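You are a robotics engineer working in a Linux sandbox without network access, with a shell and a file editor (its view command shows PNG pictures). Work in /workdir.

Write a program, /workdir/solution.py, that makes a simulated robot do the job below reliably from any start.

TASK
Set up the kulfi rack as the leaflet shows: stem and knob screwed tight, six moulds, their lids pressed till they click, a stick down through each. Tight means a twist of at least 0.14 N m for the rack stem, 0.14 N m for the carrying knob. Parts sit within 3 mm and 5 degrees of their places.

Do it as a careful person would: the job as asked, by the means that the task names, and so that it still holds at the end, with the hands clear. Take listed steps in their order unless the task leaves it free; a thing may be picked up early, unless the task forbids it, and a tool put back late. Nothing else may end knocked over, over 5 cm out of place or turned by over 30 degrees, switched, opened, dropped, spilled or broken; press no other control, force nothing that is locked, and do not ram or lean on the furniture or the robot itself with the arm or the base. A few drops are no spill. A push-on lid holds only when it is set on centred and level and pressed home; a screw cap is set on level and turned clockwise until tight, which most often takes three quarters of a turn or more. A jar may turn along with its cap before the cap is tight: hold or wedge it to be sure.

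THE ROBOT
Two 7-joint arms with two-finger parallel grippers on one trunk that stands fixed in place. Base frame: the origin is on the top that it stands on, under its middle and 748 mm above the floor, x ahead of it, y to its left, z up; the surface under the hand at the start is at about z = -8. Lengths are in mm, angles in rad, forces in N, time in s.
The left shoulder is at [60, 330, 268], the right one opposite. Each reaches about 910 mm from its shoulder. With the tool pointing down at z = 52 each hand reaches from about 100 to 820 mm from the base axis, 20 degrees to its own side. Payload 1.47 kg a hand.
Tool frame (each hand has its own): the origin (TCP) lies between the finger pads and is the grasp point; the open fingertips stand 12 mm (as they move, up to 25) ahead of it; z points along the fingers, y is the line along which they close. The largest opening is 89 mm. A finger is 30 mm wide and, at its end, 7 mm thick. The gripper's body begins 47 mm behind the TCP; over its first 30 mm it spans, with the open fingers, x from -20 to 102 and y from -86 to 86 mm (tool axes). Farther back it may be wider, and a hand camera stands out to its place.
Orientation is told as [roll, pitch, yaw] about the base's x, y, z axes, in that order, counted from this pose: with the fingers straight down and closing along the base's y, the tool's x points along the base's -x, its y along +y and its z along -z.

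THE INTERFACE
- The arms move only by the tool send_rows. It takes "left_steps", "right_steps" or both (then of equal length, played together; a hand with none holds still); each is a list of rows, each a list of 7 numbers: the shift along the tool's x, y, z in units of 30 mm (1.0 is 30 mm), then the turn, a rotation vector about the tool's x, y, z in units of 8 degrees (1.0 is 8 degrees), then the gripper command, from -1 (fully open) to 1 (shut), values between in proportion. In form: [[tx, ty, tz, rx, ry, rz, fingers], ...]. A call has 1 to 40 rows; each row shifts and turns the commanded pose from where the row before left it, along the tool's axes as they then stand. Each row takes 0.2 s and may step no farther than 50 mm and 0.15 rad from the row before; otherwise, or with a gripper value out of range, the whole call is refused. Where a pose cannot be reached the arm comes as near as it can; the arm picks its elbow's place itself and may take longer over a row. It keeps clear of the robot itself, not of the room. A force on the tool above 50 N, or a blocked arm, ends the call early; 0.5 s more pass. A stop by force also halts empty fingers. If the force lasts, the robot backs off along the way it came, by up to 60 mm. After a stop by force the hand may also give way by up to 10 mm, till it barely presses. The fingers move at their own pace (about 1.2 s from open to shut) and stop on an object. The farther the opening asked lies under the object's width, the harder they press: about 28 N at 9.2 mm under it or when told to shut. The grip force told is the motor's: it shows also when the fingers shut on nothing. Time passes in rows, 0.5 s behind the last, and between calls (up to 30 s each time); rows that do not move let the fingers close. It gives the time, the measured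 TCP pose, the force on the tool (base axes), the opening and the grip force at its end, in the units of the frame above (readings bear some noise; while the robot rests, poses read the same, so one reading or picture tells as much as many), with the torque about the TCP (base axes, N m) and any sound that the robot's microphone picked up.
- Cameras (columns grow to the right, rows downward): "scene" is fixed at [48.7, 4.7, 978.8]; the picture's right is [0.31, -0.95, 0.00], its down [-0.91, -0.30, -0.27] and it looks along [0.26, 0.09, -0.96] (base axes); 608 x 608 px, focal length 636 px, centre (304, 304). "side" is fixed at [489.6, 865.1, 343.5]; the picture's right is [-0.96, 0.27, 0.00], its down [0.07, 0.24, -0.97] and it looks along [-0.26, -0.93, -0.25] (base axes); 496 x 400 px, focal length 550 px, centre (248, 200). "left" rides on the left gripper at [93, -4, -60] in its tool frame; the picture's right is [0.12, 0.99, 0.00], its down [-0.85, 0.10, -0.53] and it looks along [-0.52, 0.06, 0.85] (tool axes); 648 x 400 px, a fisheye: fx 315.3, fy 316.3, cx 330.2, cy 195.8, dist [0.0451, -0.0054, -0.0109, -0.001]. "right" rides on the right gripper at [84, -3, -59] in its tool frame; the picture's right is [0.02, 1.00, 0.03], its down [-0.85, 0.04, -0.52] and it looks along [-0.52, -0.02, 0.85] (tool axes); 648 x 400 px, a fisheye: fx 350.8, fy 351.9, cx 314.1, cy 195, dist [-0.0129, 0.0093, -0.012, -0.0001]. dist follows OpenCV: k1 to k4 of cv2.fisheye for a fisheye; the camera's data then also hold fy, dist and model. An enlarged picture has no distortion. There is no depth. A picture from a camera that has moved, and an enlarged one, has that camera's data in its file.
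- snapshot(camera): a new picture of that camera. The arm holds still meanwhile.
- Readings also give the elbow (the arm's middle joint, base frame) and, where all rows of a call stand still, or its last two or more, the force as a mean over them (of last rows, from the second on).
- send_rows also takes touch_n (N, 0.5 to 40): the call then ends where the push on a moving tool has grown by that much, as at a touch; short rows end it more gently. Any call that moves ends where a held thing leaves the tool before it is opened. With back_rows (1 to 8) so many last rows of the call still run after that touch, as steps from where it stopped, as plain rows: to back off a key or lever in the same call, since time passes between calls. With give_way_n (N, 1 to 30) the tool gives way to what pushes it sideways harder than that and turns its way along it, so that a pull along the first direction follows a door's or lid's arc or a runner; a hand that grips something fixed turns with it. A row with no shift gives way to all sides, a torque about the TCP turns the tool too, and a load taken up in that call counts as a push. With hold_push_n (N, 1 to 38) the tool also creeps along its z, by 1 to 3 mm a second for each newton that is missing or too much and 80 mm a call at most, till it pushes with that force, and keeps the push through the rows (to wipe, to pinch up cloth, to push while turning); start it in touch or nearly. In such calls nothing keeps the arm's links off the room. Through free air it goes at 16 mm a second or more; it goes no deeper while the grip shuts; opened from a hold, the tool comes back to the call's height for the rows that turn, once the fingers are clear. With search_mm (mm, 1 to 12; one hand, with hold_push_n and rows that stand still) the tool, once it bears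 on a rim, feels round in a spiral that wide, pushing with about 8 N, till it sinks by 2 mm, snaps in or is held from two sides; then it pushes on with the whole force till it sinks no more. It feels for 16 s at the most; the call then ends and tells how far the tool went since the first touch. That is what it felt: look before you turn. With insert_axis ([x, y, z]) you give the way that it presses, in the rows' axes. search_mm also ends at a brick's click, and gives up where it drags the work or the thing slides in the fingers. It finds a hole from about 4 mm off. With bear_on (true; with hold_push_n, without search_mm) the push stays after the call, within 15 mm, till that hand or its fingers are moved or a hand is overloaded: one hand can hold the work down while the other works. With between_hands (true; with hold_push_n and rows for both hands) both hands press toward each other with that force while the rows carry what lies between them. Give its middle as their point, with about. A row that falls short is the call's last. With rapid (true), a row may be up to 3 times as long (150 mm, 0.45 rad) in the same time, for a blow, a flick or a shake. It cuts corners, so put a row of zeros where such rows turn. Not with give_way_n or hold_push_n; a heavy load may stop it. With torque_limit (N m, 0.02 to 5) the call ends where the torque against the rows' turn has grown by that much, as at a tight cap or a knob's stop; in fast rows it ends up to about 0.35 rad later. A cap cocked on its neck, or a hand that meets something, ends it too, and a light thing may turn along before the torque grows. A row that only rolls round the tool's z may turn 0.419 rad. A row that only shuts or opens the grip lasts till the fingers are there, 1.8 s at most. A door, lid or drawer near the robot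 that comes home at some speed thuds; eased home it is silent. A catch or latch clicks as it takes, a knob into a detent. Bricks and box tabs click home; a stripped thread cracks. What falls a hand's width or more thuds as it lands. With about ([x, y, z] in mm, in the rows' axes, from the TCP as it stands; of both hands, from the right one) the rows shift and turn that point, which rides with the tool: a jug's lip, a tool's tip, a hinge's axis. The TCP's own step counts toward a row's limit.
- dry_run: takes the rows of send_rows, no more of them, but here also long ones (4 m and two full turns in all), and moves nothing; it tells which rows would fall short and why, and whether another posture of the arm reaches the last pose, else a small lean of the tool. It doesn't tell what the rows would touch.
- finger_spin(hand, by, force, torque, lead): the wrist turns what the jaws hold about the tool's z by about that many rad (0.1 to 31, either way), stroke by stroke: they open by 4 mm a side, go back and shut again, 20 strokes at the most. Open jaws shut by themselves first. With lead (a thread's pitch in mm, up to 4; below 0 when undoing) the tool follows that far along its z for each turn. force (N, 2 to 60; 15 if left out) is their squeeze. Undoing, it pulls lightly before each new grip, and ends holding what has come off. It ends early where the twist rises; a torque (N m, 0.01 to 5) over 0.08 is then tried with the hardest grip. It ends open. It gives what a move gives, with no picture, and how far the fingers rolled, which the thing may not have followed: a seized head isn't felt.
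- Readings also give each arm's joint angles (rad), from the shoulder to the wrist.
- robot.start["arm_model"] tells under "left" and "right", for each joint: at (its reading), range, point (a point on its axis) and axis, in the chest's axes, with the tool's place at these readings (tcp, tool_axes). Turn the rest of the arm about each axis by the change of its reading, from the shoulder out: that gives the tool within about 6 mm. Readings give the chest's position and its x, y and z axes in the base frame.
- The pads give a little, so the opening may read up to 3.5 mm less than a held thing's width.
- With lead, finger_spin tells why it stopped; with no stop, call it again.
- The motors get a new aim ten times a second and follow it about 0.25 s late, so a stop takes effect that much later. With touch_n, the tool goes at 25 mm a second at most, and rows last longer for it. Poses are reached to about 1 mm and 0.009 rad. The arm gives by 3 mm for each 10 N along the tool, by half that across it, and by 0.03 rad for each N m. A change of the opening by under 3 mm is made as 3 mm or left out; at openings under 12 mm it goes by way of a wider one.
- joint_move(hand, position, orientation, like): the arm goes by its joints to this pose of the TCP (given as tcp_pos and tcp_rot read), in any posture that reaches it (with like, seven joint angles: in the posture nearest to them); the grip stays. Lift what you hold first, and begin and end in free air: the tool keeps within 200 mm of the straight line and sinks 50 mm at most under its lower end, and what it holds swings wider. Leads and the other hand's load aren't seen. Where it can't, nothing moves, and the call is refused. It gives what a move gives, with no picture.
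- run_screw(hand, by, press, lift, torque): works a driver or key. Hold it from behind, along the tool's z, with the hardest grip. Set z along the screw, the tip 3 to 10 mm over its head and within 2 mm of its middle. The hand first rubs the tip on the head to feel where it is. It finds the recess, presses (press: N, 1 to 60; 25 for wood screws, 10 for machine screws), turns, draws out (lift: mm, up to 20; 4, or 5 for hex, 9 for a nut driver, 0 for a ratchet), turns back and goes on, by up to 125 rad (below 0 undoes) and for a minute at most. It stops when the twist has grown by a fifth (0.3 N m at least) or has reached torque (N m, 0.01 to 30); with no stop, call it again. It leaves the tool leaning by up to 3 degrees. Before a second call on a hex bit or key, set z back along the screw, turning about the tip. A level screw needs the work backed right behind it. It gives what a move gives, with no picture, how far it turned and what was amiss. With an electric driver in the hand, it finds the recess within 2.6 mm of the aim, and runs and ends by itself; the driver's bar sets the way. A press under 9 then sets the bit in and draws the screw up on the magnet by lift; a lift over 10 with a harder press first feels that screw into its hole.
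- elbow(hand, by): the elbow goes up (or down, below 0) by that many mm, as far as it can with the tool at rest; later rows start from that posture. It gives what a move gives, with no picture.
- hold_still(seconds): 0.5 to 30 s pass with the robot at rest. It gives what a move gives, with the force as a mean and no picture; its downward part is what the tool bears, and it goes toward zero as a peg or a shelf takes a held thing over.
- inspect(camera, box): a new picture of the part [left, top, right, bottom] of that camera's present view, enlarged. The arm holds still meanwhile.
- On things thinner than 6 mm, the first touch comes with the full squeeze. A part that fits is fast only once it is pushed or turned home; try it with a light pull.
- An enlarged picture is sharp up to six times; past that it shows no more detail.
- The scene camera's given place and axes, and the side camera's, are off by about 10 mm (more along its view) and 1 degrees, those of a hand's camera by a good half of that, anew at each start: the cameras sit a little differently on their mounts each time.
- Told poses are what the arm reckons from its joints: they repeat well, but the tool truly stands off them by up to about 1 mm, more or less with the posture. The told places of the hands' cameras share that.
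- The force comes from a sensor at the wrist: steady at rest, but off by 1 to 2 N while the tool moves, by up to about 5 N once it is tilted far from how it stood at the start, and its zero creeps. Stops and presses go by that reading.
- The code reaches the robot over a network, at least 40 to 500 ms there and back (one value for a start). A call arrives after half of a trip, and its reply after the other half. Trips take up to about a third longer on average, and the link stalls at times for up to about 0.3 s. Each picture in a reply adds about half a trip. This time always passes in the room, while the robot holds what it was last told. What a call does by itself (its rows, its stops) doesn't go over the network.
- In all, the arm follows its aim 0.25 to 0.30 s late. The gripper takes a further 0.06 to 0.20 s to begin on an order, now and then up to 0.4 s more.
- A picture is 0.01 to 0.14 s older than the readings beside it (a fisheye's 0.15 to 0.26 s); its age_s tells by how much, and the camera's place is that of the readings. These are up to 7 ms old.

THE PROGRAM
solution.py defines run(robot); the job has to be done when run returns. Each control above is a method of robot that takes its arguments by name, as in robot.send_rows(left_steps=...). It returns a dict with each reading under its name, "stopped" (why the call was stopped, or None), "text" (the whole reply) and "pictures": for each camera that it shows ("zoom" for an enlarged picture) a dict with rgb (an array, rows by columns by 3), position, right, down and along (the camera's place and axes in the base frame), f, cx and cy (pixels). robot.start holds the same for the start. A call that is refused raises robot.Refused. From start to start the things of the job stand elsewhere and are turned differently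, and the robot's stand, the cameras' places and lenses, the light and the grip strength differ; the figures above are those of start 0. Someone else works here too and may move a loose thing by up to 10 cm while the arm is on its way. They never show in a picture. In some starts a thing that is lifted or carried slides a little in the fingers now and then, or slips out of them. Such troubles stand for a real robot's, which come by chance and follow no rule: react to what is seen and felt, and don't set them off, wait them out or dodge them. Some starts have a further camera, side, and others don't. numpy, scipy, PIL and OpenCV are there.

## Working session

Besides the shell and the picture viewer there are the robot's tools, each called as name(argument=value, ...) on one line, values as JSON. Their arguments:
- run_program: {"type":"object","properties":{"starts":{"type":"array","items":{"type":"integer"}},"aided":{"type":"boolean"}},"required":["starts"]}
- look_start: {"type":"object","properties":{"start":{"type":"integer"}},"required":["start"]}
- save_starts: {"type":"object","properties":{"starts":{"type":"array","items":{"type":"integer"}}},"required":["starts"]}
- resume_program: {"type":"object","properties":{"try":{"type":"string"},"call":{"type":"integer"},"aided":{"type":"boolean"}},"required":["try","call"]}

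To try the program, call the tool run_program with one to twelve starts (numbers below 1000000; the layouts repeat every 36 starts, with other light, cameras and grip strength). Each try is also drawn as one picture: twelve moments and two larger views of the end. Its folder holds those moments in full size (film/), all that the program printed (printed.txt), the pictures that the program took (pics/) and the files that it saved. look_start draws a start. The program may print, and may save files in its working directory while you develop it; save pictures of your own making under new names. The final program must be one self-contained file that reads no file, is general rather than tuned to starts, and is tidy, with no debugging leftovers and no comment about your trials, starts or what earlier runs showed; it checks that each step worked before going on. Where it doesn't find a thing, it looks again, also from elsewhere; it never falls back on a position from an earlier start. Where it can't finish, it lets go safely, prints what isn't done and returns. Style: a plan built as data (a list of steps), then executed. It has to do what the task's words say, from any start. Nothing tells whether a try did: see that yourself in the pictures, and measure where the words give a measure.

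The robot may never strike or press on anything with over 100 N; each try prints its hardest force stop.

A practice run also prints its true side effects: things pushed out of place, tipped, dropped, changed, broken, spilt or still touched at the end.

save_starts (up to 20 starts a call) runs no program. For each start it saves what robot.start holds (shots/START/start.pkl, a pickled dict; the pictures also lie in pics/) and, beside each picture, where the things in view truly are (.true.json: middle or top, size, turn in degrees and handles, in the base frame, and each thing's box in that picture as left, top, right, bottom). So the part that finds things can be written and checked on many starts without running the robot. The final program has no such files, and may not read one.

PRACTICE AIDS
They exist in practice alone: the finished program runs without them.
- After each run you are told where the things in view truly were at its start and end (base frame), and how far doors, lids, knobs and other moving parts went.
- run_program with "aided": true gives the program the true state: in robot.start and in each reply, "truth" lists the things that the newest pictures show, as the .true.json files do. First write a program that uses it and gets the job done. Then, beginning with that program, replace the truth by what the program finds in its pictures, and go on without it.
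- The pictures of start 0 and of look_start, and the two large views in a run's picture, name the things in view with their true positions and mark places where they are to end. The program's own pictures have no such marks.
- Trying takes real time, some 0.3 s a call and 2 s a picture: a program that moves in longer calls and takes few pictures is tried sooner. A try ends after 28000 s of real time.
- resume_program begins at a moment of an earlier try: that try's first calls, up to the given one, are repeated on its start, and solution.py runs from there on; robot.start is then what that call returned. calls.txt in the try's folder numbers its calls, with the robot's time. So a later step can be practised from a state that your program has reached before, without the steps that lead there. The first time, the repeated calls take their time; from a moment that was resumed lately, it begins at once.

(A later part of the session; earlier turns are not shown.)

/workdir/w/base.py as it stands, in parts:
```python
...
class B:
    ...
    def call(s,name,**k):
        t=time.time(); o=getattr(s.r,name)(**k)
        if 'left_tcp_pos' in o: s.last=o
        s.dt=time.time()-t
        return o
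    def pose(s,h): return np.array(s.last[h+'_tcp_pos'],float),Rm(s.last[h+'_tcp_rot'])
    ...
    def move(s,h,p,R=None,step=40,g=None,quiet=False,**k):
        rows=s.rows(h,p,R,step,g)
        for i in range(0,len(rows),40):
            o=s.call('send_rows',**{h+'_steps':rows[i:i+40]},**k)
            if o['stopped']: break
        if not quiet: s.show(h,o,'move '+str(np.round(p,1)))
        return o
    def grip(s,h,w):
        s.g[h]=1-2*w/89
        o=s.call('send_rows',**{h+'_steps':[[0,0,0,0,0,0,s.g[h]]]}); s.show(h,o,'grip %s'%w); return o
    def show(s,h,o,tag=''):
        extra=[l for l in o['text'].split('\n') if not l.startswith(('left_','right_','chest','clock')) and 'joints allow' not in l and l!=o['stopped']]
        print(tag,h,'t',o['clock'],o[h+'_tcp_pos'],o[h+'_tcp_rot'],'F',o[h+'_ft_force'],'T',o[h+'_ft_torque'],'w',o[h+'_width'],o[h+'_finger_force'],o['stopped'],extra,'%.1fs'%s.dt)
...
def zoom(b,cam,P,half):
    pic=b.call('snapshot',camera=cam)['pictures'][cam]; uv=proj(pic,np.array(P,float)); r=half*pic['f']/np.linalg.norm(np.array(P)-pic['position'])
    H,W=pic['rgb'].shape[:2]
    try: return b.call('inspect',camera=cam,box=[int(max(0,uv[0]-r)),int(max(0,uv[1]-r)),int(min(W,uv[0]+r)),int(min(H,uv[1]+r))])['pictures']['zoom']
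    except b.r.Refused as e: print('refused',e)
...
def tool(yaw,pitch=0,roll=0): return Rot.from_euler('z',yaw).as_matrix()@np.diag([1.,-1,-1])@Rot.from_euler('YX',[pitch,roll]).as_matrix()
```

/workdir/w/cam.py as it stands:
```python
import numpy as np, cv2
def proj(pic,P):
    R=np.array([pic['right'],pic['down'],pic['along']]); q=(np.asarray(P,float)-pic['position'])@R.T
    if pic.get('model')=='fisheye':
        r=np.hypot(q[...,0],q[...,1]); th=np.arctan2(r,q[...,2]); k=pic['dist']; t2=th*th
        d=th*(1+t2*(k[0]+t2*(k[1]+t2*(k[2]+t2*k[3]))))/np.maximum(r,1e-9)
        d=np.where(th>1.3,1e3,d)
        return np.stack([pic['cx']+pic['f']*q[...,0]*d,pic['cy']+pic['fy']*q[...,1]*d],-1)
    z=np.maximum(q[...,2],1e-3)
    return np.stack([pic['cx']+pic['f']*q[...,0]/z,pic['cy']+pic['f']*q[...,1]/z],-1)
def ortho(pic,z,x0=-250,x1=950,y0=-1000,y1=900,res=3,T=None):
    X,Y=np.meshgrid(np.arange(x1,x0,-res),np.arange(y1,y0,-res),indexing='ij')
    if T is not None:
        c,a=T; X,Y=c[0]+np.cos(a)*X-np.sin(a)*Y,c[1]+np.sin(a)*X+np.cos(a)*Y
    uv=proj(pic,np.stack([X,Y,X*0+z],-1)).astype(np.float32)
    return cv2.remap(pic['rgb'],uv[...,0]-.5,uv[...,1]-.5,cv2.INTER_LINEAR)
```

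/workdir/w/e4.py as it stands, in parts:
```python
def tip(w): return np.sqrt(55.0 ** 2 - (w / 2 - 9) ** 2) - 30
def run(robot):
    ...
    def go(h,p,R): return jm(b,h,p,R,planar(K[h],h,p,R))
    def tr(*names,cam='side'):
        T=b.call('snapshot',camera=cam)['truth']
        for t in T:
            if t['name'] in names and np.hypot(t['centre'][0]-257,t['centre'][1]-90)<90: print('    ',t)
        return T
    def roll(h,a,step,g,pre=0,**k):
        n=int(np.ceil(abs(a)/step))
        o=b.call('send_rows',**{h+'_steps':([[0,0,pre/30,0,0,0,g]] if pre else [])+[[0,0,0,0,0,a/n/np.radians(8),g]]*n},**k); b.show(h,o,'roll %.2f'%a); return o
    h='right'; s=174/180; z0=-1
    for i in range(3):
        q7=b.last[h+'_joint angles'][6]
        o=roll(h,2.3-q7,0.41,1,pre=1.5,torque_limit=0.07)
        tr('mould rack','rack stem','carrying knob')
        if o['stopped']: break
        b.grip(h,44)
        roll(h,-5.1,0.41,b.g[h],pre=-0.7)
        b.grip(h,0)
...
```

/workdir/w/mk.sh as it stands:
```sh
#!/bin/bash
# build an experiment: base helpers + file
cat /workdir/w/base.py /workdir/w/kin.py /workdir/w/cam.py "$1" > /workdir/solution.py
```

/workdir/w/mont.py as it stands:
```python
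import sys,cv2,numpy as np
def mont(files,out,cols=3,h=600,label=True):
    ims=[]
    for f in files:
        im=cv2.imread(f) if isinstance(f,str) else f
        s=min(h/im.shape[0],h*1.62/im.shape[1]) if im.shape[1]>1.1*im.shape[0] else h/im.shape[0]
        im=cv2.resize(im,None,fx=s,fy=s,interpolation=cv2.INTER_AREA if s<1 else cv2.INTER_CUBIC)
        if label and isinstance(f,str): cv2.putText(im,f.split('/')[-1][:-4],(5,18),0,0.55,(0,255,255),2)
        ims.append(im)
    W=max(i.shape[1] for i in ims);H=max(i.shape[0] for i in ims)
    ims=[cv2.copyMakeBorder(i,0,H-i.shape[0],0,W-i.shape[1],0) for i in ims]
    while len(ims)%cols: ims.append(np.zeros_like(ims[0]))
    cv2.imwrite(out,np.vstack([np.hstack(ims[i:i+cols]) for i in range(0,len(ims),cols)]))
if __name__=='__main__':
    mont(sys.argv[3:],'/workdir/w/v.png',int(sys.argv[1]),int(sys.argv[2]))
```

```bash
cd /workdir; cat > w/log.sh <<'EOF'
#!/bin/bash
grep -v '^$' /workdir/runs/$1*/printed.txt | sed -e "s/'size': \[[^]]*\], //g" -e "s/'name': //g" | cut -c1-${2:-200}; tail -1 /workdir/runs/$1*/calls.txt
EOF
chmod +x w/log.sh; w/log.sh 013
```

```text
roll 5.10 right t 172.9 [258.9, 90.9, 180.9] [0.003, -0.004, 1.986] F [-0.7, -0.4, 2.4] T [-0.09, -0.03, 0.03] w 34.6 27.8 None [] 16.8s
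     {'mould rack', 'centre': [260.0, 91.0, 30.0], 'yaw': -106.0, 'tilt': 0, 'foot_top_z': [-1.0, 61.0]}
     {'rack stem', 'centre': [260.0, 91.0, 102.0], 'yaw': 4.0, 'tilt': 0, 'foot_top_z': [48.0, 156.0]}
     {'carrying knob', 'centre': [260.0, 91.0, 161.0], 'yaw': -108.0, 'tilt': 0, 'foot_top_z': [145.0, 177.0]}
grip 44 right t 174.2 [258.9, 90.3, 180.2] [0.003, -0.002, 1.986] F [-0.2, -0.1, -0.4] T [0.0, -0.02, 0.0] w 44.2 0.0 None [] 2.4s
roll -5.10 right t 177.6 [259.1, 90.2, 180.7] [0.005, 0.0, 0.812] F [0.1, -0.3, -0.5] T [0.01, 0.02, 0.0] w 44.2 0.1 None [] 2.3s
grip 0 right t 178.9 [258.7, 90.5, 180.8] [0.006, 0.0, 0.81] F [-0.2, 0.0, -0.2] T [0.02, 0.04, 0.0] w 34.6 28.0 None [] 2.8s
roll 5.10 right t 180.4 [258.7, 90.6, 180.7] [0.004, 0.0, 0.035] F [0.3, -0.7, 0.0] T [0.04, -0.01, -0.06] w 34.6 27.8 stopped in row 4 (right hand): the torque grew by the amount asked; the commanded
     {'mould rack', 'centre': [260.0, 90.0, 30.0], 'yaw': -99.0, 'tilt': 0, 'foot_top_z': [-1.0, 61.0]}
     {'rack stem', 'centre': [260.0, 90.0, 102.0], 'yaw': 11.0, 'tilt': 0, 'foot_top_z': [48.0, 156.0]}
     {'carrying knob', 'centre': [260.0, 90.0, 161.0], 'yaw': -153.0, 'tilt': 0, 'foot_top_z': [145.0, 177.0]}
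roll 0.40 right t 185.1 [259.2, 92.3, 179.4] [0.005, 0.0, -0.335] F [-0.4, -0.4, 0.0] T [-0.02, 0.03, -0.02] w 33.9 28.1 stopped in row 10 (right hand): the torque grew by the amount asked; the comman
     {'mould rack', 'centre': [260.0, 92.0, 30.0], 'yaw': -100.0, 'tilt': 0, 'foot_top_z': [-1.0, 61.0]}
     {'rack stem', 'centre': [260.0, 92.0, 102.0], 'yaw': 10.0, 'tilt': 0, 'foot_top_z': [48.0, 156.0]}
     {'carrying knob', 'centre': [260.0, 92.0, 161.0], 'yaw': -165.0, 'tilt': 0, 'foot_top_z': [145.0, 177.0]}
roll 0.40 right t 186.4 [259.9, 94.5, 179.0] [0.012, -0.004, -0.396] F [-0.3, -1.2, 0.3] T [0.05, -0.04, -0.03] w 33.9 27.8 stopped in row 3 (right hand): the torque grew by the amount asked; the comm
     {'mould rack', 'centre': [261.0, 94.0, 30.0], 'yaw': -102.0, 'tilt': 0, 'foot_top_z': [-1.0, 61.0]}
     {'rack stem', 'centre': [261.0, 94.0, 102.0], 'yaw': 8.0, 'tilt': 0, 'foot_top_z': [48.0, 156.0]}
     {'carrying knob', 'centre': [261.0, 94.0, 161.0], 'yaw': -168.0, 'tilt': 0, 'foot_top_z': [145.0, 177.0]}
roll 0.40 right t 187.7 [260.5, 96.8, 178.5] [0.016, -0.004, -0.456] F [-0.3, -1.3, 0.0] T [0.04, -0.08, -0.04] w 34.6 27.9 stopped in row 4 (right hand): the torque grew by the amount asked; the comm
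     {'mould rack', 'centre': [261.0, 97.0, 30.0], 'yaw': -104.0, 'tilt': 0, 'foot_top_z': [-1.0, 61.0]}
     {'rack stem', 'centre': [261.0, 97.0, 102.0], 'yaw': 6.0, 'tilt': 0, 'foot_top_z': [48.0, 156.0]}
     {'carrying knob', 'centre': [261.0, 97.0, 161.0], 'yaw': -169.0, 'tilt': 0, 'foot_top_z': [145.0, 177.0]}
grip 55 right t 188.9 [260.5, 96.8, 178.4] [0.016, -0.003, -0.447] F [0.0, 0.2, -0.7] T [-0.04, 0.0, 0.01] w 54.7 0.1 None [] 2.8s
move [260.5  96.8 238.4] right t 189.9 [260.5, 96.8, 238.1] [0.016, -0.003, -0.447] F [-0.1, -0.4, -1.0] T [0.03, -0.01, -0.01] w 54.7 0.1 None [] 0.7s
jm right t 191.3 [379.8, -251.1, 280.3] [0.0, 0.007, -1.145] F [0.0, -0.1, -0.7] T [0.02, 0.0, 0.0] w 54.7 0.0 None [] 1.0s
   q [0.18, -0.508, 0.047, 2.365, 0.031, 1.286, -1.784]
     {'mould rack', 'centre': [261.0, 97.0, 30.0], 'yaw': -104.0, 'tilt': 0, 'foot_top_z': [-1.0, 61.0]}
     {'rack stem', 'centre': [261.0, 97.0, 102.0], 'yaw': 6.0, 'tilt': 0, 'foot_top_z': [48.0, 156.0]}
     {'carrying knob', 'centre': [261.0, 97.0, 161.0], 'yaw': -169.0, 'tilt': 0, 'foot_top_z': [145.0, 177.0]}
seat [275.96690127 157.02896227]
grip 62 left t 192.6 [379.7, 329.9, 280.1] [0.0, 0.002, 1.143] F [-0.3, 0.0, 0.0] T [-0.01, -0.04, -0.01] w 62.4 0.1 None [] 0.9s
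lean z [-0.01818516 -0.25643656 -0.96638998]
jm left t 197.1 [331.1, 287.3, 152.1] [0.002, -0.264, -1.641] F [-0.2, 0.1, 0.0] T [-0.03, -0.02, 0.0] w 62.4 0.1 None [] 3.8s
   q [-0.042, -0.588, 0.012, 2.806, 0.328, 0.974, 1.278]
move [331.2 286.9  97.6] left t 198.1 [331.0, 286.8, 97.9] [0.0, -0.257, -1.641] F [-0.2, 0.0, 0.5] T [0.01, -0.04, 0.0] w 62.4 0.1 None [] 1.1s
move [331.2 286.9  82.6] left t 199.2 [331.3, 287.1, 82.3] [0.0, -0.255, -1.641] F [-0.2, 0.1, 0.2] T [-0.03, -0.02, 0.0] w 62.4 0.1 None [] 1.0s
grip 0 left t 201.3 [331.3, 287.2, 82.5] [0.0, -0.255, -1.641] F [-0.2, 0.0, 0.1] T [-0.02, -0.01, 0.0] w 42.9 27.6 None [] 5.1s
move [331.2 286.9 192.6] left t 203.4 [332.9, 285.9, 193.5] [0.0, -0.266, -1.641] F [-0.3, 0.0, -0.4] T [-0.02, -0.04, 0.0] w 42.9 27.1 None [] 3.1s
move [276.7 159.9 192.6] left t 205.5 [275.2, 161.5, 191.2] [-0.005, -0.262, -1.817] F [-0.3, 0.3, -0.4] T [-0.06, -0.04, 0.0] w 42.9 27.2 None [] 2.8s
move [276.7 159.9 134.1] left t 206.5 [277.4, 160.4, 135.3] [-0.002, -0.257, -1.817] F [-0.2, 0.1, 0.0] T [-0.01, -0.04, 0.0] w 42.9 27.2 None [] 1.3s
move [276.7 159.9  84.4] left t 209.7 [277.1, 159.3, 87.2] [0.007, -0.258, -1.812] F [-0.3, 0.1, 0.1] T [-0.02, -0.02, -0.01] w 42.9 27.4 stopped in row 11 (left hand): the force on the tool changed b
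above seat [ 0.42150924 -0.58299182 -0.19033922]
grip 54 left t 210.9 [277.2, 159.2, 87.1] [0.007, -0.258, -1.812] F [-0.1, 0.1, 0.2] T [-0.02, -0.02, -0.01] w 53.8 0.0 None [] 3.1s
move [280.9 174.2 145.1] left t 212.6 [280.8, 173.7, 144.7] [0.007, -0.258, -1.812] F [-0.2, 0.2, 0.1] T [-0.03, -0.02, 0.0] w 53.8 0.1 None [] 1.4s
     {'mould rack', 'centre': [261.0, 97.0, 30.0], 'yaw': -104.0, 'tilt': 0, 'foot_top_z': [-1.0, 61.0]}
     {'kulfi mould', 'centre': [277.0, 156.0, 43.0], 'yaw': 129.0, 'tilt': 0, 'foot_top_z': [4.0, 81.0]}
move [280.8 223.7 264.7] left t 214.2 [280.6, 223.6, 265.0] [0.01, -0.26, -1.812] F [-0.1, 0.0, -0.1] T [-0.02, -0.02, 0.0] w 53.8 0.1 None [] 1.2s
jm left t 215.8 [380.4, 330.1, 280.6] [0.0, -0.005, -1.141] F [-0.2, 0.3, 0.3] T [-0.04, -0.03, 0.0] w 53.8 0.0 None [] 1.4s
   q [-0.017, -0.543, 0.01, 2.389, 0.01, 1.293, 1.99]
[{'mould lid', 'centre': [74.0, 94.0, 0.0], 'yaw': 167.0, 'tilt': 0, 'foot_top_z': [-8.0, 8.0]}]
126 215.9 s snapshot
```

```bash
cd /workdir; python - <<'EOF'
s=open('w/e4.py').read()
a=s.index("    h='right'; s=174/180")
s=s[:a]+'''    h='left'; s=174/180; z0=-1; c=np.array([276.6,156.5]); a=np.radians(76)
    def at(xy,z,R,reach): return np.array([*xy,z])-R[:,2]*reach
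    b.grip(h,60); lean=-0.19; R=tool(0.5,lean); r=tip(45)-4.5; xy=(74,94); g=-8.3+12*s
    go(h,at(xy,g+130,R,r),R); b.move(h,at(xy,g+20,R,r),R); b.move(h,at(xy,g,R,r),R,touch_n=6); b.grip(h,0); b.call('snapshot',camera=h)
    b.move(h,at(xy,g+130,R,r),R)
    R=tool(a,lean); G=z0+90*s; b.move(h,at(c+(-90,30),G+40,R,r),R); b.move(h,at(c,G+40,R,r),R); b.move(h,at(c,G+12,R,r),R);  b.move(h,at(c,G+11,R,r),R); b.call('snapshot',camera=h)
    b.move(h,at(c,G-3,R,r),R,touch_n=3,step=2); print('above seat',b.pose(h)[0]-at(c,G,R,r)); tr('mould lid'); zoom(b,'side',[*c,80],45)
    for f in (6,10,14,18,24,30):
        o=b.call('send_rows',left_steps=[[0,0,0,0,0,0,1]]*3,hold_push_n=f,insert_axis=[float(x) for x in -R[2]]); b.show(h,o,'push %d'%f); print('above seat',b.pose(h)[0]-at(c,G,R,r))
        if 'click' in o['text']: print({k:v for k,v in o.items() if not k.startswith(('left','right','chest','text','truth'))}); break
    tr('mould lid'); zoom(b,'side',[*c,80],45)
    b.grip(h,54); b.move(h,b.pose(h)[0]-R[:,2]*70); b.call('snapshot',camera=h); tr('mould rack','kulfi mould','mould lid')
    b.move(h,b.pose(h)[0]+[0,50,100]); b.grip(h,24)
    T=tr(); st=[t for t in T if t['name']=='bamboo stick' and t['centre'][1]>230][0]; xy=st['centre'][:2]
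    lean=-0.1; R=tool(np.pi-0.22-0.4,lean); r=tip(5)-11; g=3+119*s
    go(h,at(xy,g+80,R,r),R); b.call('snapshot',camera=h); b.move(h,at(xy,g+25,R,r),R); b.move(h,at(xy,g,R,r),R,touch_n=4); b.grip(h,0); b.call('snapshot',camera=h)
    b.move(h,at(xy,g+130,R,r),R); print([t for t in tr() if t['name']=='bamboo stick' and t['centre'][2]>100])
    R=tool(a,lean); G=z0+(8+119)*s
    b.move(h,at(c,g+130,R,r),R); b.move(h,at(c,G+87*s+5,R,r),R); b.move(h,at(c,G+87*s+4,R,r),R); tr('bamboo stick','mould lid'); zoom(b,h,[*c,100],50); zoom(b,'side',[*c,100],45)
    b.move(h,at(c,G-3,R,r),R,touch_n=3,step=5); print('above seat',b.pose(h)[0]-at(c,G,R,r)); tr('bamboo stick','mould lid')
    if b.pose(h)[0][2]<at(c,G+50,R,r)[2]:
        b.grip(h,16); b.move(h,b.pose(h)[0]+[0,0,60]); tr('bamboo stick','mould lid','kulfi mould','mould rack');  zoom(b,'side',[*c,100],100)
    print('\\n'*2000)
'''
open('w/e5.py','w').write(s)
EOF
w/mk.sh w/e5.py
```

```text
(no output)
```

resume_program(try="013_start0", call=126, aided=true)

```text
start 0: the program ran to its end; ended at 269 s after 55 calls; force stops 0; side effects: none; picture: runs/014_start0/film.png
truly, at the start (base frame, mm): mould rack middle [256.0, 92.0, 30.0], turned -109.0 degrees; kulfi mould middle [273.0, 395.0, 38.0], turned 24.0 degrees; bamboo stick middle [440.0, 28.0, 66.0], turned 77.0 degrees; kulfi mould middle [265.0, 333.0, 38.0], turned -154.0 degrees; bamboo stick middle [449.0, 71.0, 66.0], turned 82.0 degrees; kulfi mould middle [244.0, 213.0, 38.0], turned -78.0 degrees; bamboo stick middle [459.0, 115.0, 66.0], turned 77.0 degrees; kulfi mould middle [219.0, 406.0, 38.0], turned 56.0 degrees; bamboo stick middle [469.0, 158.0, 66.0], turned 77.0 degrees; kulfi mould middle [400.0, 150.0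, 38.0], turned -122.0 degrees; bamboo stick middle [478.0, 197.0, 66.0], turned 93.0 degrees; kulfi mould middle [331.0, 284.0, 38.0], turned 139.0 degrees; bamboo stick middle [489.0, 245.0, 66.0], turned 57.0 degrees; rack stem middle [429.0, -53.0, 57.0], turned -110.0 degrees; carrying knob middle [315.0, -137.0, 15.0], turned -131.0 degrees; mould lid middle [74.0, 94.0, 0.0], turned 167.0 degrees
truly, at the end (base frame, mm): mould rack middle [262.0, 97.0, 30.0], turned -104.0 degrees; kulfi mould middle [273.0, 395.0, 38.0], turned 24.0 degrees; bamboo stick middle [440.0, 28.0, 66.0], turned 77.0 degrees; kulfi mould middle [265.0, 333.0, 38.0], turned -154.0 degrees; bamboo stick middle [450.0, 72.0, 66.0], turned 82.0 degrees; kulfi mould middle [244.0, 213.0, 38.0], turned -78.0 degrees; bamboo stick middle [460.0, 115.0, 66.0], turned 77.0 degrees; kulfi mould middle [219.0, 406.0, 38.0], turned 56.0 degrees; bamboo stick middle [469.0, 159.0, 66.0], turned 77.0 degrees; kulfi mould middle [400.0, 150.0, 38.0], turned -122.0 degrees; bamboo stick middle [481.0, 197.0, 66.0], turned 93.0 degrees; kulfi mould middle [277.0, 157.0, 43.0], turned 128.0 degrees; bamboo stick middle [277.0, 157.0, 71.0], turned -10.0 degrees; rack stem middle [262.0, 97.0, 102.0], turned 6.0 degrees; carrying knob middle [262.0, 97.0, 161.0], turned -170.0 degrees; mould lid middle [277.0, 157.0, 83.0], turned -148.0 degrees
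174.0, 174.0, 62.0], 'yaw': -104.0, 'tilt': 0, 'foot_top_z': [-1.0, 61.0]}
     {'name': 'kulfi mould', 'centre': [277.0, 157.0, 43.0], 'size': [44.0, 44.0, 77.0], 'yaw': 128.0, 'tilt': 0, 'foot_top_z': [4.0, 81.0]}
     {'name': 'bamboo stick', 'centre': [277.0, 157.0, 71.0], 'size': [5.0, 5.0, 126.0], 'yaw': -10.0, 'tilt': 0, 'foot_top_z': [8.0, 134.0]}
     {'name': 'mould lid', 'centre': [277.0, 157.0, 83.0], 'size': [45.0, 45.0, 16.0], 'yaw': -148.0, 'tilt': 0, 'foot_top_z': [75.0, 91.0]}
```

```bash
cd /workdir; w/log.sh 014 250
```

```text
grip 60 left t 217.2 [380.9, 329.3, 279.6] [0.0, -0.005, -1.143] F [-0.3, -0.1, 0.1] T [0.01, -0.04, 0.0] w 59.5 0.0 None [] 1.1s
jm left t 219.6 [77.4, 95.0, 151.4] [0.003, -0.186, -2.643] F [-0.3, 0.1, -0.1] T [-0.02, -0.02, -0.01] w 59.5 0.0 None [] 2.1s
   q [1.412, -0.876, -0.07, 2.972, 0.147, 0.991, 1.789]
move [77.1 95.7 41.8] left t 220.9 [76.9, 96.3, 42.1] [-0.009, -0.199, -2.642] F [-0.1, 0.0, 0.0] T [-0.02, -0.02, 0.0] w 59.5 0.1 None [] 1.1s
move [77.1 95.7 21.8] left t 222.3 [76.7, 94.9, 21.5] [0.004, -0.182, -2.639] F [-0.3, -0.1, 0.0] T [0.0, -0.04, 0.0] w 59.5 0.1 None [] 1.5s
grip 0 left t 224.2 [76.8, 94.7, 22.0] [0.005, -0.182, -2.637] F [-0.1, 0.0, 0.3] T [-0.03, -0.01, 0.0] w 44.5 26.9 None [] 2.4s
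move [ 77.1  95.7 151.8] left t 225.8 [77.7, 97.5, 151.5] [0.004, -0.192, -2.644] F [-0.2, 0.2, 0.0] T [-0.02, -0.03, 0.01] w 44.5 26.8 None [] 2.3s
move [187.5 189.9 144.5] left t 227.5 [187.6, 189.6, 143.8] [-0.005, -0.192, -1.814] F [-0.2, 0.4, -0.2] T [-0.07, -0.03, 0.01] w 44.5 27.3 None [] 2.8s
move [277.5 159.9 144.5] left t 229.5 [276.8, 160.0, 145.4] [0.007, -0.188, -1.819] F [-0.1, 0.1, -0.3] T [-0.03, -0.02, 0.0] w 44.5 27.5 None [] 2.8s
move [277.5 159.9 116.5] left t 230.3 [276.9, 160.3, 116.9] [-0.005, -0.186, -1.815] F [-0.3, 0.2, 0.1] T [-0.04, -0.05, 0.01] w 44.5 27.3 None [] 1.2s
move [277.5 159.9 115.5] left t 231.0 [277.9, 159.2, 115.8] [0.0, -0.194, -1.817] F [-0.2, 0.2, 0.0] T [-0.04, -0.03, 0.0] w 44.5 27.2 None [] 1.2s
move [277.5 159.9 101.5] left t 233.3 [277.8, 159.7, 106.3] [-0.002, -0.192, -1.808] F [-0.3, 0.3, 0.4] T [-0.04, -0.05, 0.01] w 44.5 27.1 stopped in row 7 (left hand): the force on the tool changed by as much as was asked; the commanded pose now lie
above seat [ 0.34024781 -0.24827768  1.82118878]
     {'mould lid', 'centre': [277.0, 156.0, 84.0], 'yaw': -146.0, 'tilt': 1, 'foot_top_z': [76.0, 93.0]}
push 6 left t 234.7 [278.6, 159.5, 105.9] [0.0, -0.194, -1.808] F [-1.1, 0.8, 6.2] T [0.0, -0.02, 0.01] w 44.5 26.7 None [] 6.1s
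above seat [ 1.14024781 -0.44827768  1.42118878]
push 10 left t 235.9 [279.3, 159.3, 105.6] [0.002, -0.196, -1.81] F [-2.5, 0.9, 10.4] T [0.01, 0.06, 0.0] w 44.5 27.0 None [] 6.1s
above seat [ 1.84024781 -0.64827768  1.12118878]
push 14 left t 237.1 [278.6, 159.1, 104.6] [0.0, -0.196, -1.808] F [-3.5, 3.1, 13.7] T [0.07, 0.17, 0.01] w 44.5 27.3 None ['heard: snap'] 6.4s
above seat [ 1.14024781 -0.84827768  0.12118878]
push 18 left t 238.3 [279.0, 159.2, 104.3] [-0.004, -0.197, -1.808] F [-6.0, 3.4, 18.7] T [0.06, 0.29, -0.02] w 44.5 26.6 None [] 5.4s
above seat [ 1.54024781 -0.74827768 -0.17881122]
push 24 left t 239.4 [279.2, 158.9, 104.2] [-0.004, -0.196, -1.806] F [-6.8, 4.9, 23.4] T [0.1, 0.32, 0.0] w 44.5 27.2 None [] 5.4s
above seat [ 1.74024781 -1.04827768 -0.27881122]
push 30 left t 240.6 [279.7, 158.7, 100.1] [0.001, -0.201, -1.806] F [-8.6, 2.9, 27.9] T [-0.04, 0.24, 0.0] w 44.2 26.4 None [] 5.8s
above seat [ 2.24024781 -1.24827768 -4.37881122]
     {'mould lid', 'centre': [279.0, 155.0, 83.0], 'yaw': -148.0, 'tilt': 1, 'foot_top_z': [74.0, 92.0]}
grip 54 left t 243.2 [279.5, 158.6, 100.4] [0.001, -0.201, -1.806] F [-0.3, 0.2, 0.0] T [-0.05, -0.04, 0.01] w 54.1 0.0 None [] 7.5s
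move [282.7 171.4 169.1] left t 244.9 [281.1, 171.5, 155.9] [0.0, -0.19, -1.813] F [-0.3, 0.1, -0.1] T [-0.02, -0.04, 0.0] w 54.1 0.2 None [] 1.3s
     {'mould rack', 'centre': [262.0, 97.0, 30.0], 'yaw': -104.0, 'tilt': 0, 'foot_top_z': [-1.0, 61.0]}
     {'kulfi mould', 'centre': [277.0, 157.0, 43.0], 'yaw': 128.0, 'tilt': 0, 'foot_top_z': [4.0, 81.0]}
     {'mould lid', 'centre': [277.0, 157.0, 83.0], 'yaw': -148.0, 'tilt': 0, 'foot_top_z': [75.0, 91.0]}
move [281.1 221.5 255.9] left t 246.4 [280.3, 221.4, 255.7] [0.004, -0.192, -1.813] F [-0.3, 0.2, 0.0] T [-0.04, -0.04, 0.0] w 54.1 0.0 None [] 1.1s
grip 24 left t 247.8 [280.3, 221.5, 256.1] [0.002, -0.191, -1.813] F [-0.2, 0.1, 0.0] T [-0.03, -0.03, 0.01] w 24.0 0.0 None [] 1.1s
jm left t 250.4 [488.0, 245.6, 211.4] [0.006, -0.1, -0.623] F [-0.3, 0.1, 0.1] T [-0.03, -0.05, 0.01] w 24.0 0.1 None [] 2.0s
   q [0.176, -0.155, 0.002, 2.283, 0.049, 0.923, 2.669]
move [487.9 245.8 156.6] left t 251.4 [487.6, 246.3, 157.2] [-0.005, -0.101, -0.618] F [-0.2, 0.3, 0.2] T [-0.06, -0.03, 0.0] w 24.0 0.0 None [] 0.8s
move [487.9 245.8 131.6] left t 253.0 [487.3, 245.5, 131.0] [-0.005, -0.101, -0.618] F [-0.1, 0.2, 0.2] T [-0.03, -0.02, 0.0] w 24.0 0.0 None [] 1.3s
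grip 0 left t 254.4 [487.6, 245.4, 131.2] [-0.003, -0.1, -0.618] F [-0.1, -0.6, 0.1] T [-0.09, -0.03, 0.0] w 4.8 25.3 None [] 3.7s
move [487.9 245.8 261.6] left t 256.7 [487.9, 245.4, 261.0] [-0.002, -0.098, -0.618] F [-0.2, 0.1, 0.0] T [-0.02, -0.02, 0.0] w 4.8 25.9 None [] 5.7s
[{'bamboo stick', 'centre': [488.0, 245.0, 196.0], 'yaw': 59.0, 'tilt': 1, 'foot_top_z': [133.0, 259.0]}]
move [276.9 157.8 261.6] left t 259.9 [277.5, 157.7, 261.2] [0.002, -0.101, -1.817] F [-0.2, 0.3, 0.2] T [-0.04, -0.03, 0.0] w 4.8 26.4 None [] 4.0s
move [276.9 157.8 224.4] left t 260.7 [277.1, 158.5, 224.4] [-0.002, -0.095, -1.815] F [-0.2, 0.3, -0.2] T [-0.05, -0.02, 0.0] w 4.8 25.5 None [] 1.2s
move [276.9 157.8 223.4] left t 261.5 [277.2, 157.7, 223.4] [0.004, -0.101, -1.815] F [-0.1, 0.1, 0.0] T [-0.03, -0.01, 0.0] w 4.8 26.7 None [] 0.9s
     {'bamboo stick', 'centre': [277.0, 157.0, 158.0], 'yaw': -10.0, 'tilt': 1, 'foot_top_z': [95.0, 220.0]}
     {'mould lid', 'centre': [277.0, 157.0, 83.0], 'yaw': -148.0, 'tilt': 0, 'foot_top_z': [75.0, 91.0]}
move [276.9 157.8 132.3] left t 266.5 [277.0, 157.8, 136.2] [0.0, -0.101, -1.815] F [-0.1, 0.3, 0.7] T [-0.04, -0.02, 0.0] w 4.8 25.4 stopped in row 19 (left hand): the force on the tool changed by as much as was asked; the commanded pose now lies on
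above seat [ 0.07118269 -0.0188142   0.88679092]
     {'bamboo stick', 'centre': [277.0, 157.0, 71.0], 'yaw': -10.0, 'tilt': 1, 'foot_top_z': [8.0, 133.0]}
     {'mould lid', 'centre': [277.0, 157.0, 83.0], 'yaw': -148.0, 'tilt': 0, 'foot_top_z': [75.0, 91.0]}
grip 16 left t 267.6 [276.9, 157.8, 136.1] [0.0, -0.101, -1.815] F [-0.2, 0.3, 0.1] T [-0.05, -0.03, 0.01] w 16.0 0.1 None [] 4.3s
move [276.9 157.8 196.1] left t 268.6 [277.3, 158.3, 196.2] [0.002, -0.101, -1.815] F [-0.3, 0.4, 0.0] T [-0.06, -0.05, 0.0] w 16.0 0.0 None [] 1.2s
     {'mould rack', 'centre': [262.0, 97.0, 30.0], 'yaw': -104.0, 'tilt': 0, 'foot_top_z': [-1.0, 61.0]}
     {'kulfi mould', 'centre': [277.0, 157.0, 43.0], 'yaw': 128.0, 'tilt': 0, 'foot_top_z': [4.0, 81.0]}
     {'bamboo stick', 'centre': [277.0, 157.0, 71.0], 'yaw': -10.0, 'tilt': 0, 'foot_top_z': [8.0, 134.0]}
     {'mould lid', 'centre': [277.0, 157.0, 83.0], 'yaw': -148.0, 'tilt': 0, 'foot_top_z': [75.0, 91.0]}
181 268.8 s inspect
```

```bash
cd /workdir; ls runs/014*/pics/*.png runs/013*/pics/*left.png runs/012*/pics/*right.png runs/010*/pics/*left.png | grep -v side; cd runs; python ../w/mont.py 3 400 $(ls 010*/pics/012_left.png 012*/pics/0[5-9]*right.png 013*/pics/1*left.png 014*/pics/1*left.png | head -12)
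```

```text
runs/010_start0/pics/000_left.png
runs/010_start0/pics/009_left.png
runs/010_start0/pics/016_left.png
runs/012_start0/pics/077_right.png
runs/013_start0/pics/143_left.png
runs/013_start0/pics/147_left.png
runs/013_start0/pics/152_left.png
runs/014_start0/pics/159_right.png
runs/014_start0/pics/166_left.png
runs/014_start0/pics/172_left.png
runs/014_start0/pics/177_zoom.png
runs/014_start0/pics/186_zoom.png
runs/014_start0/pics/189_left.png
runs/014_start0/pics/196_left.png
runs/014_start0/pics/200_left.png
runs/014_start0/pics/208_left.png
runs/014_start0/pics/209_zoom.png
runs/014_start0/pics/211_zoom.png
runs/014_start0/pics/218_zoom.pngls: cannot access '010*/pics/012_left.png': No such file or directory
```

View /workdir/w/v.png

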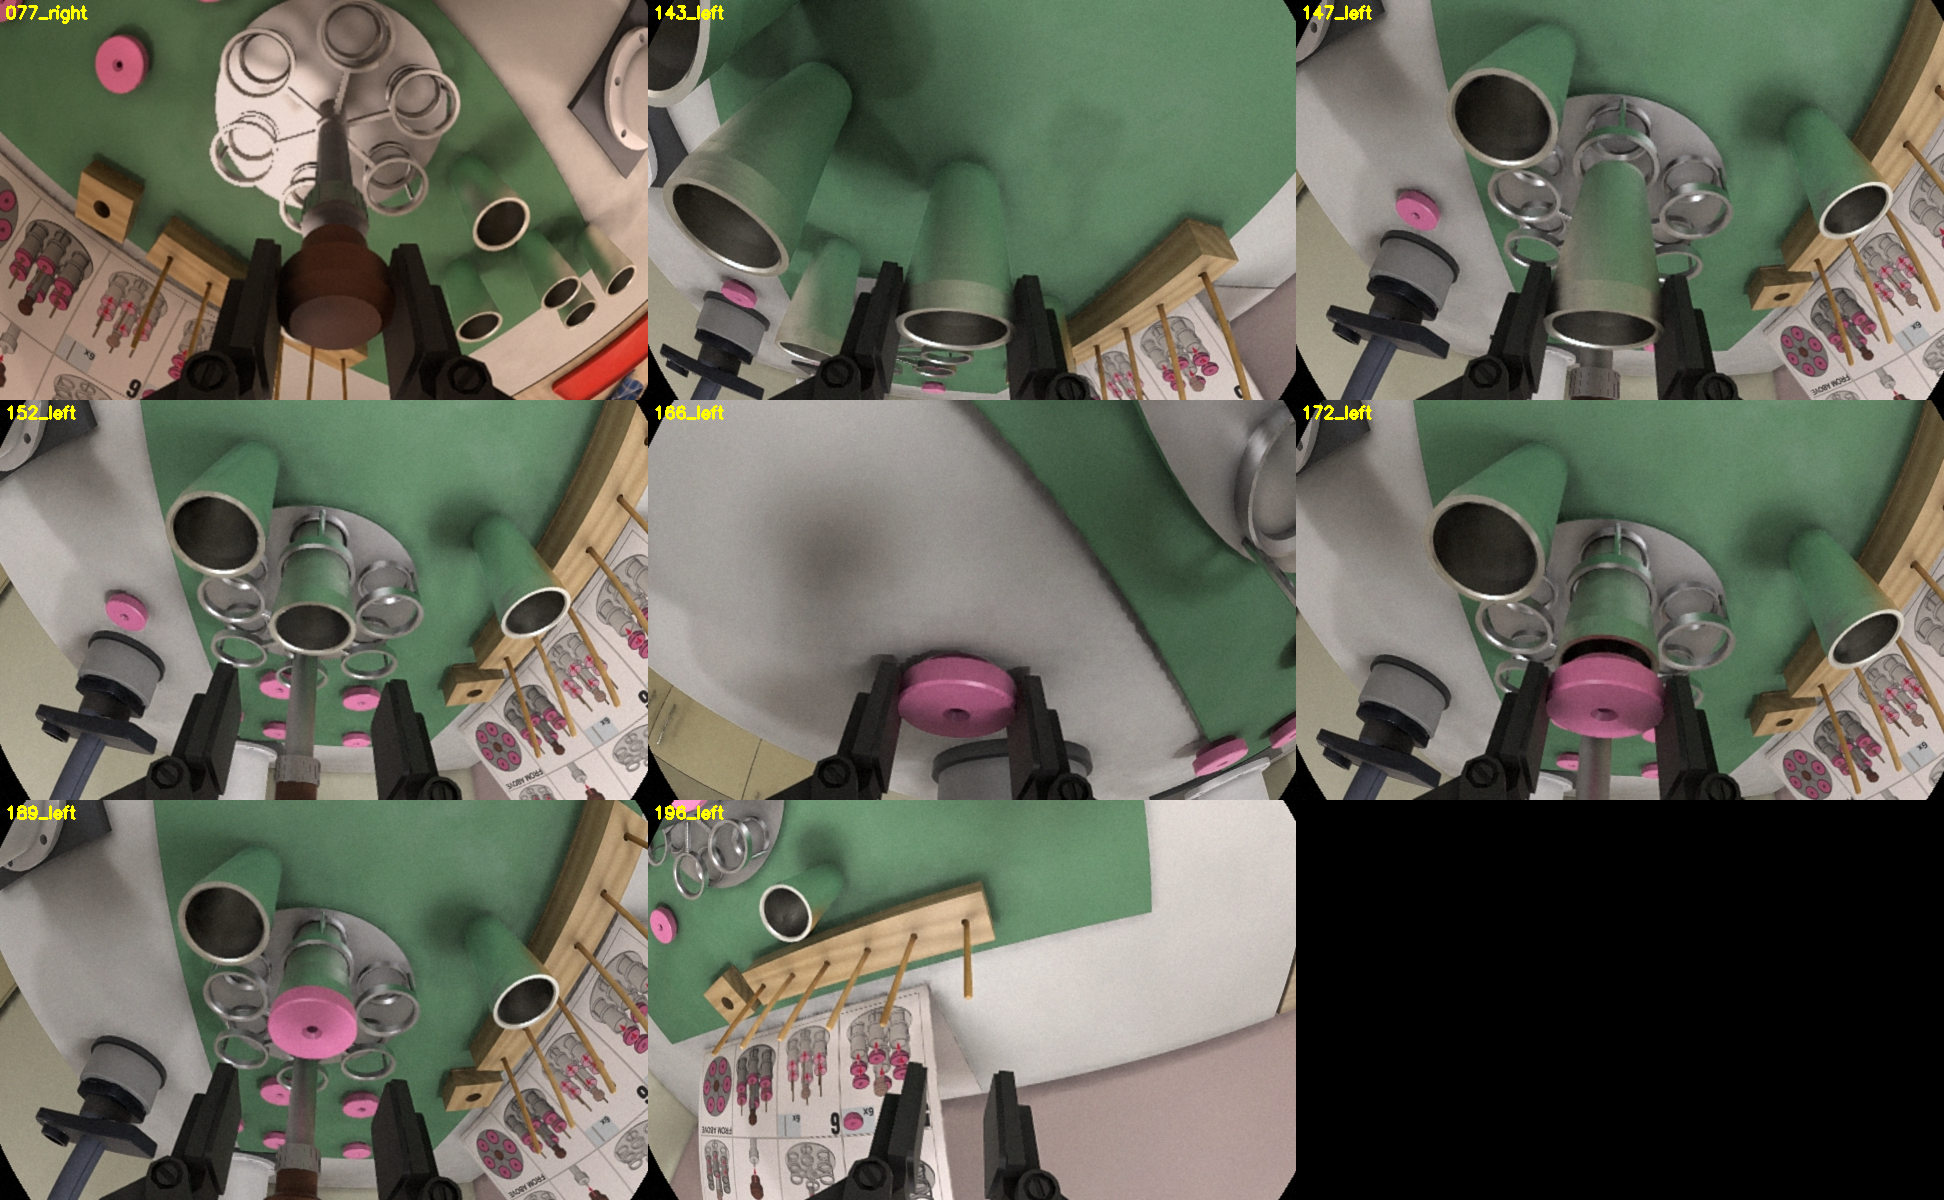

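save_starts(starts=[36,51,54])

```text
shots/36: start.pkl, pics/000_scene.true.json, pics/000_right.true.json, pics/000_left.true.json, pics/000_side.true.json
shots/51: start.pkl, pics/000_scene.true.json, pics/000_right.true.json, pics/000_left.true.json, pics/000_side.true.json
shots/54: start.pkl, pics/000_scene.true.json, pics/000_right.true.json, pics/000_left.true.json, pics/000_side.true.json
```

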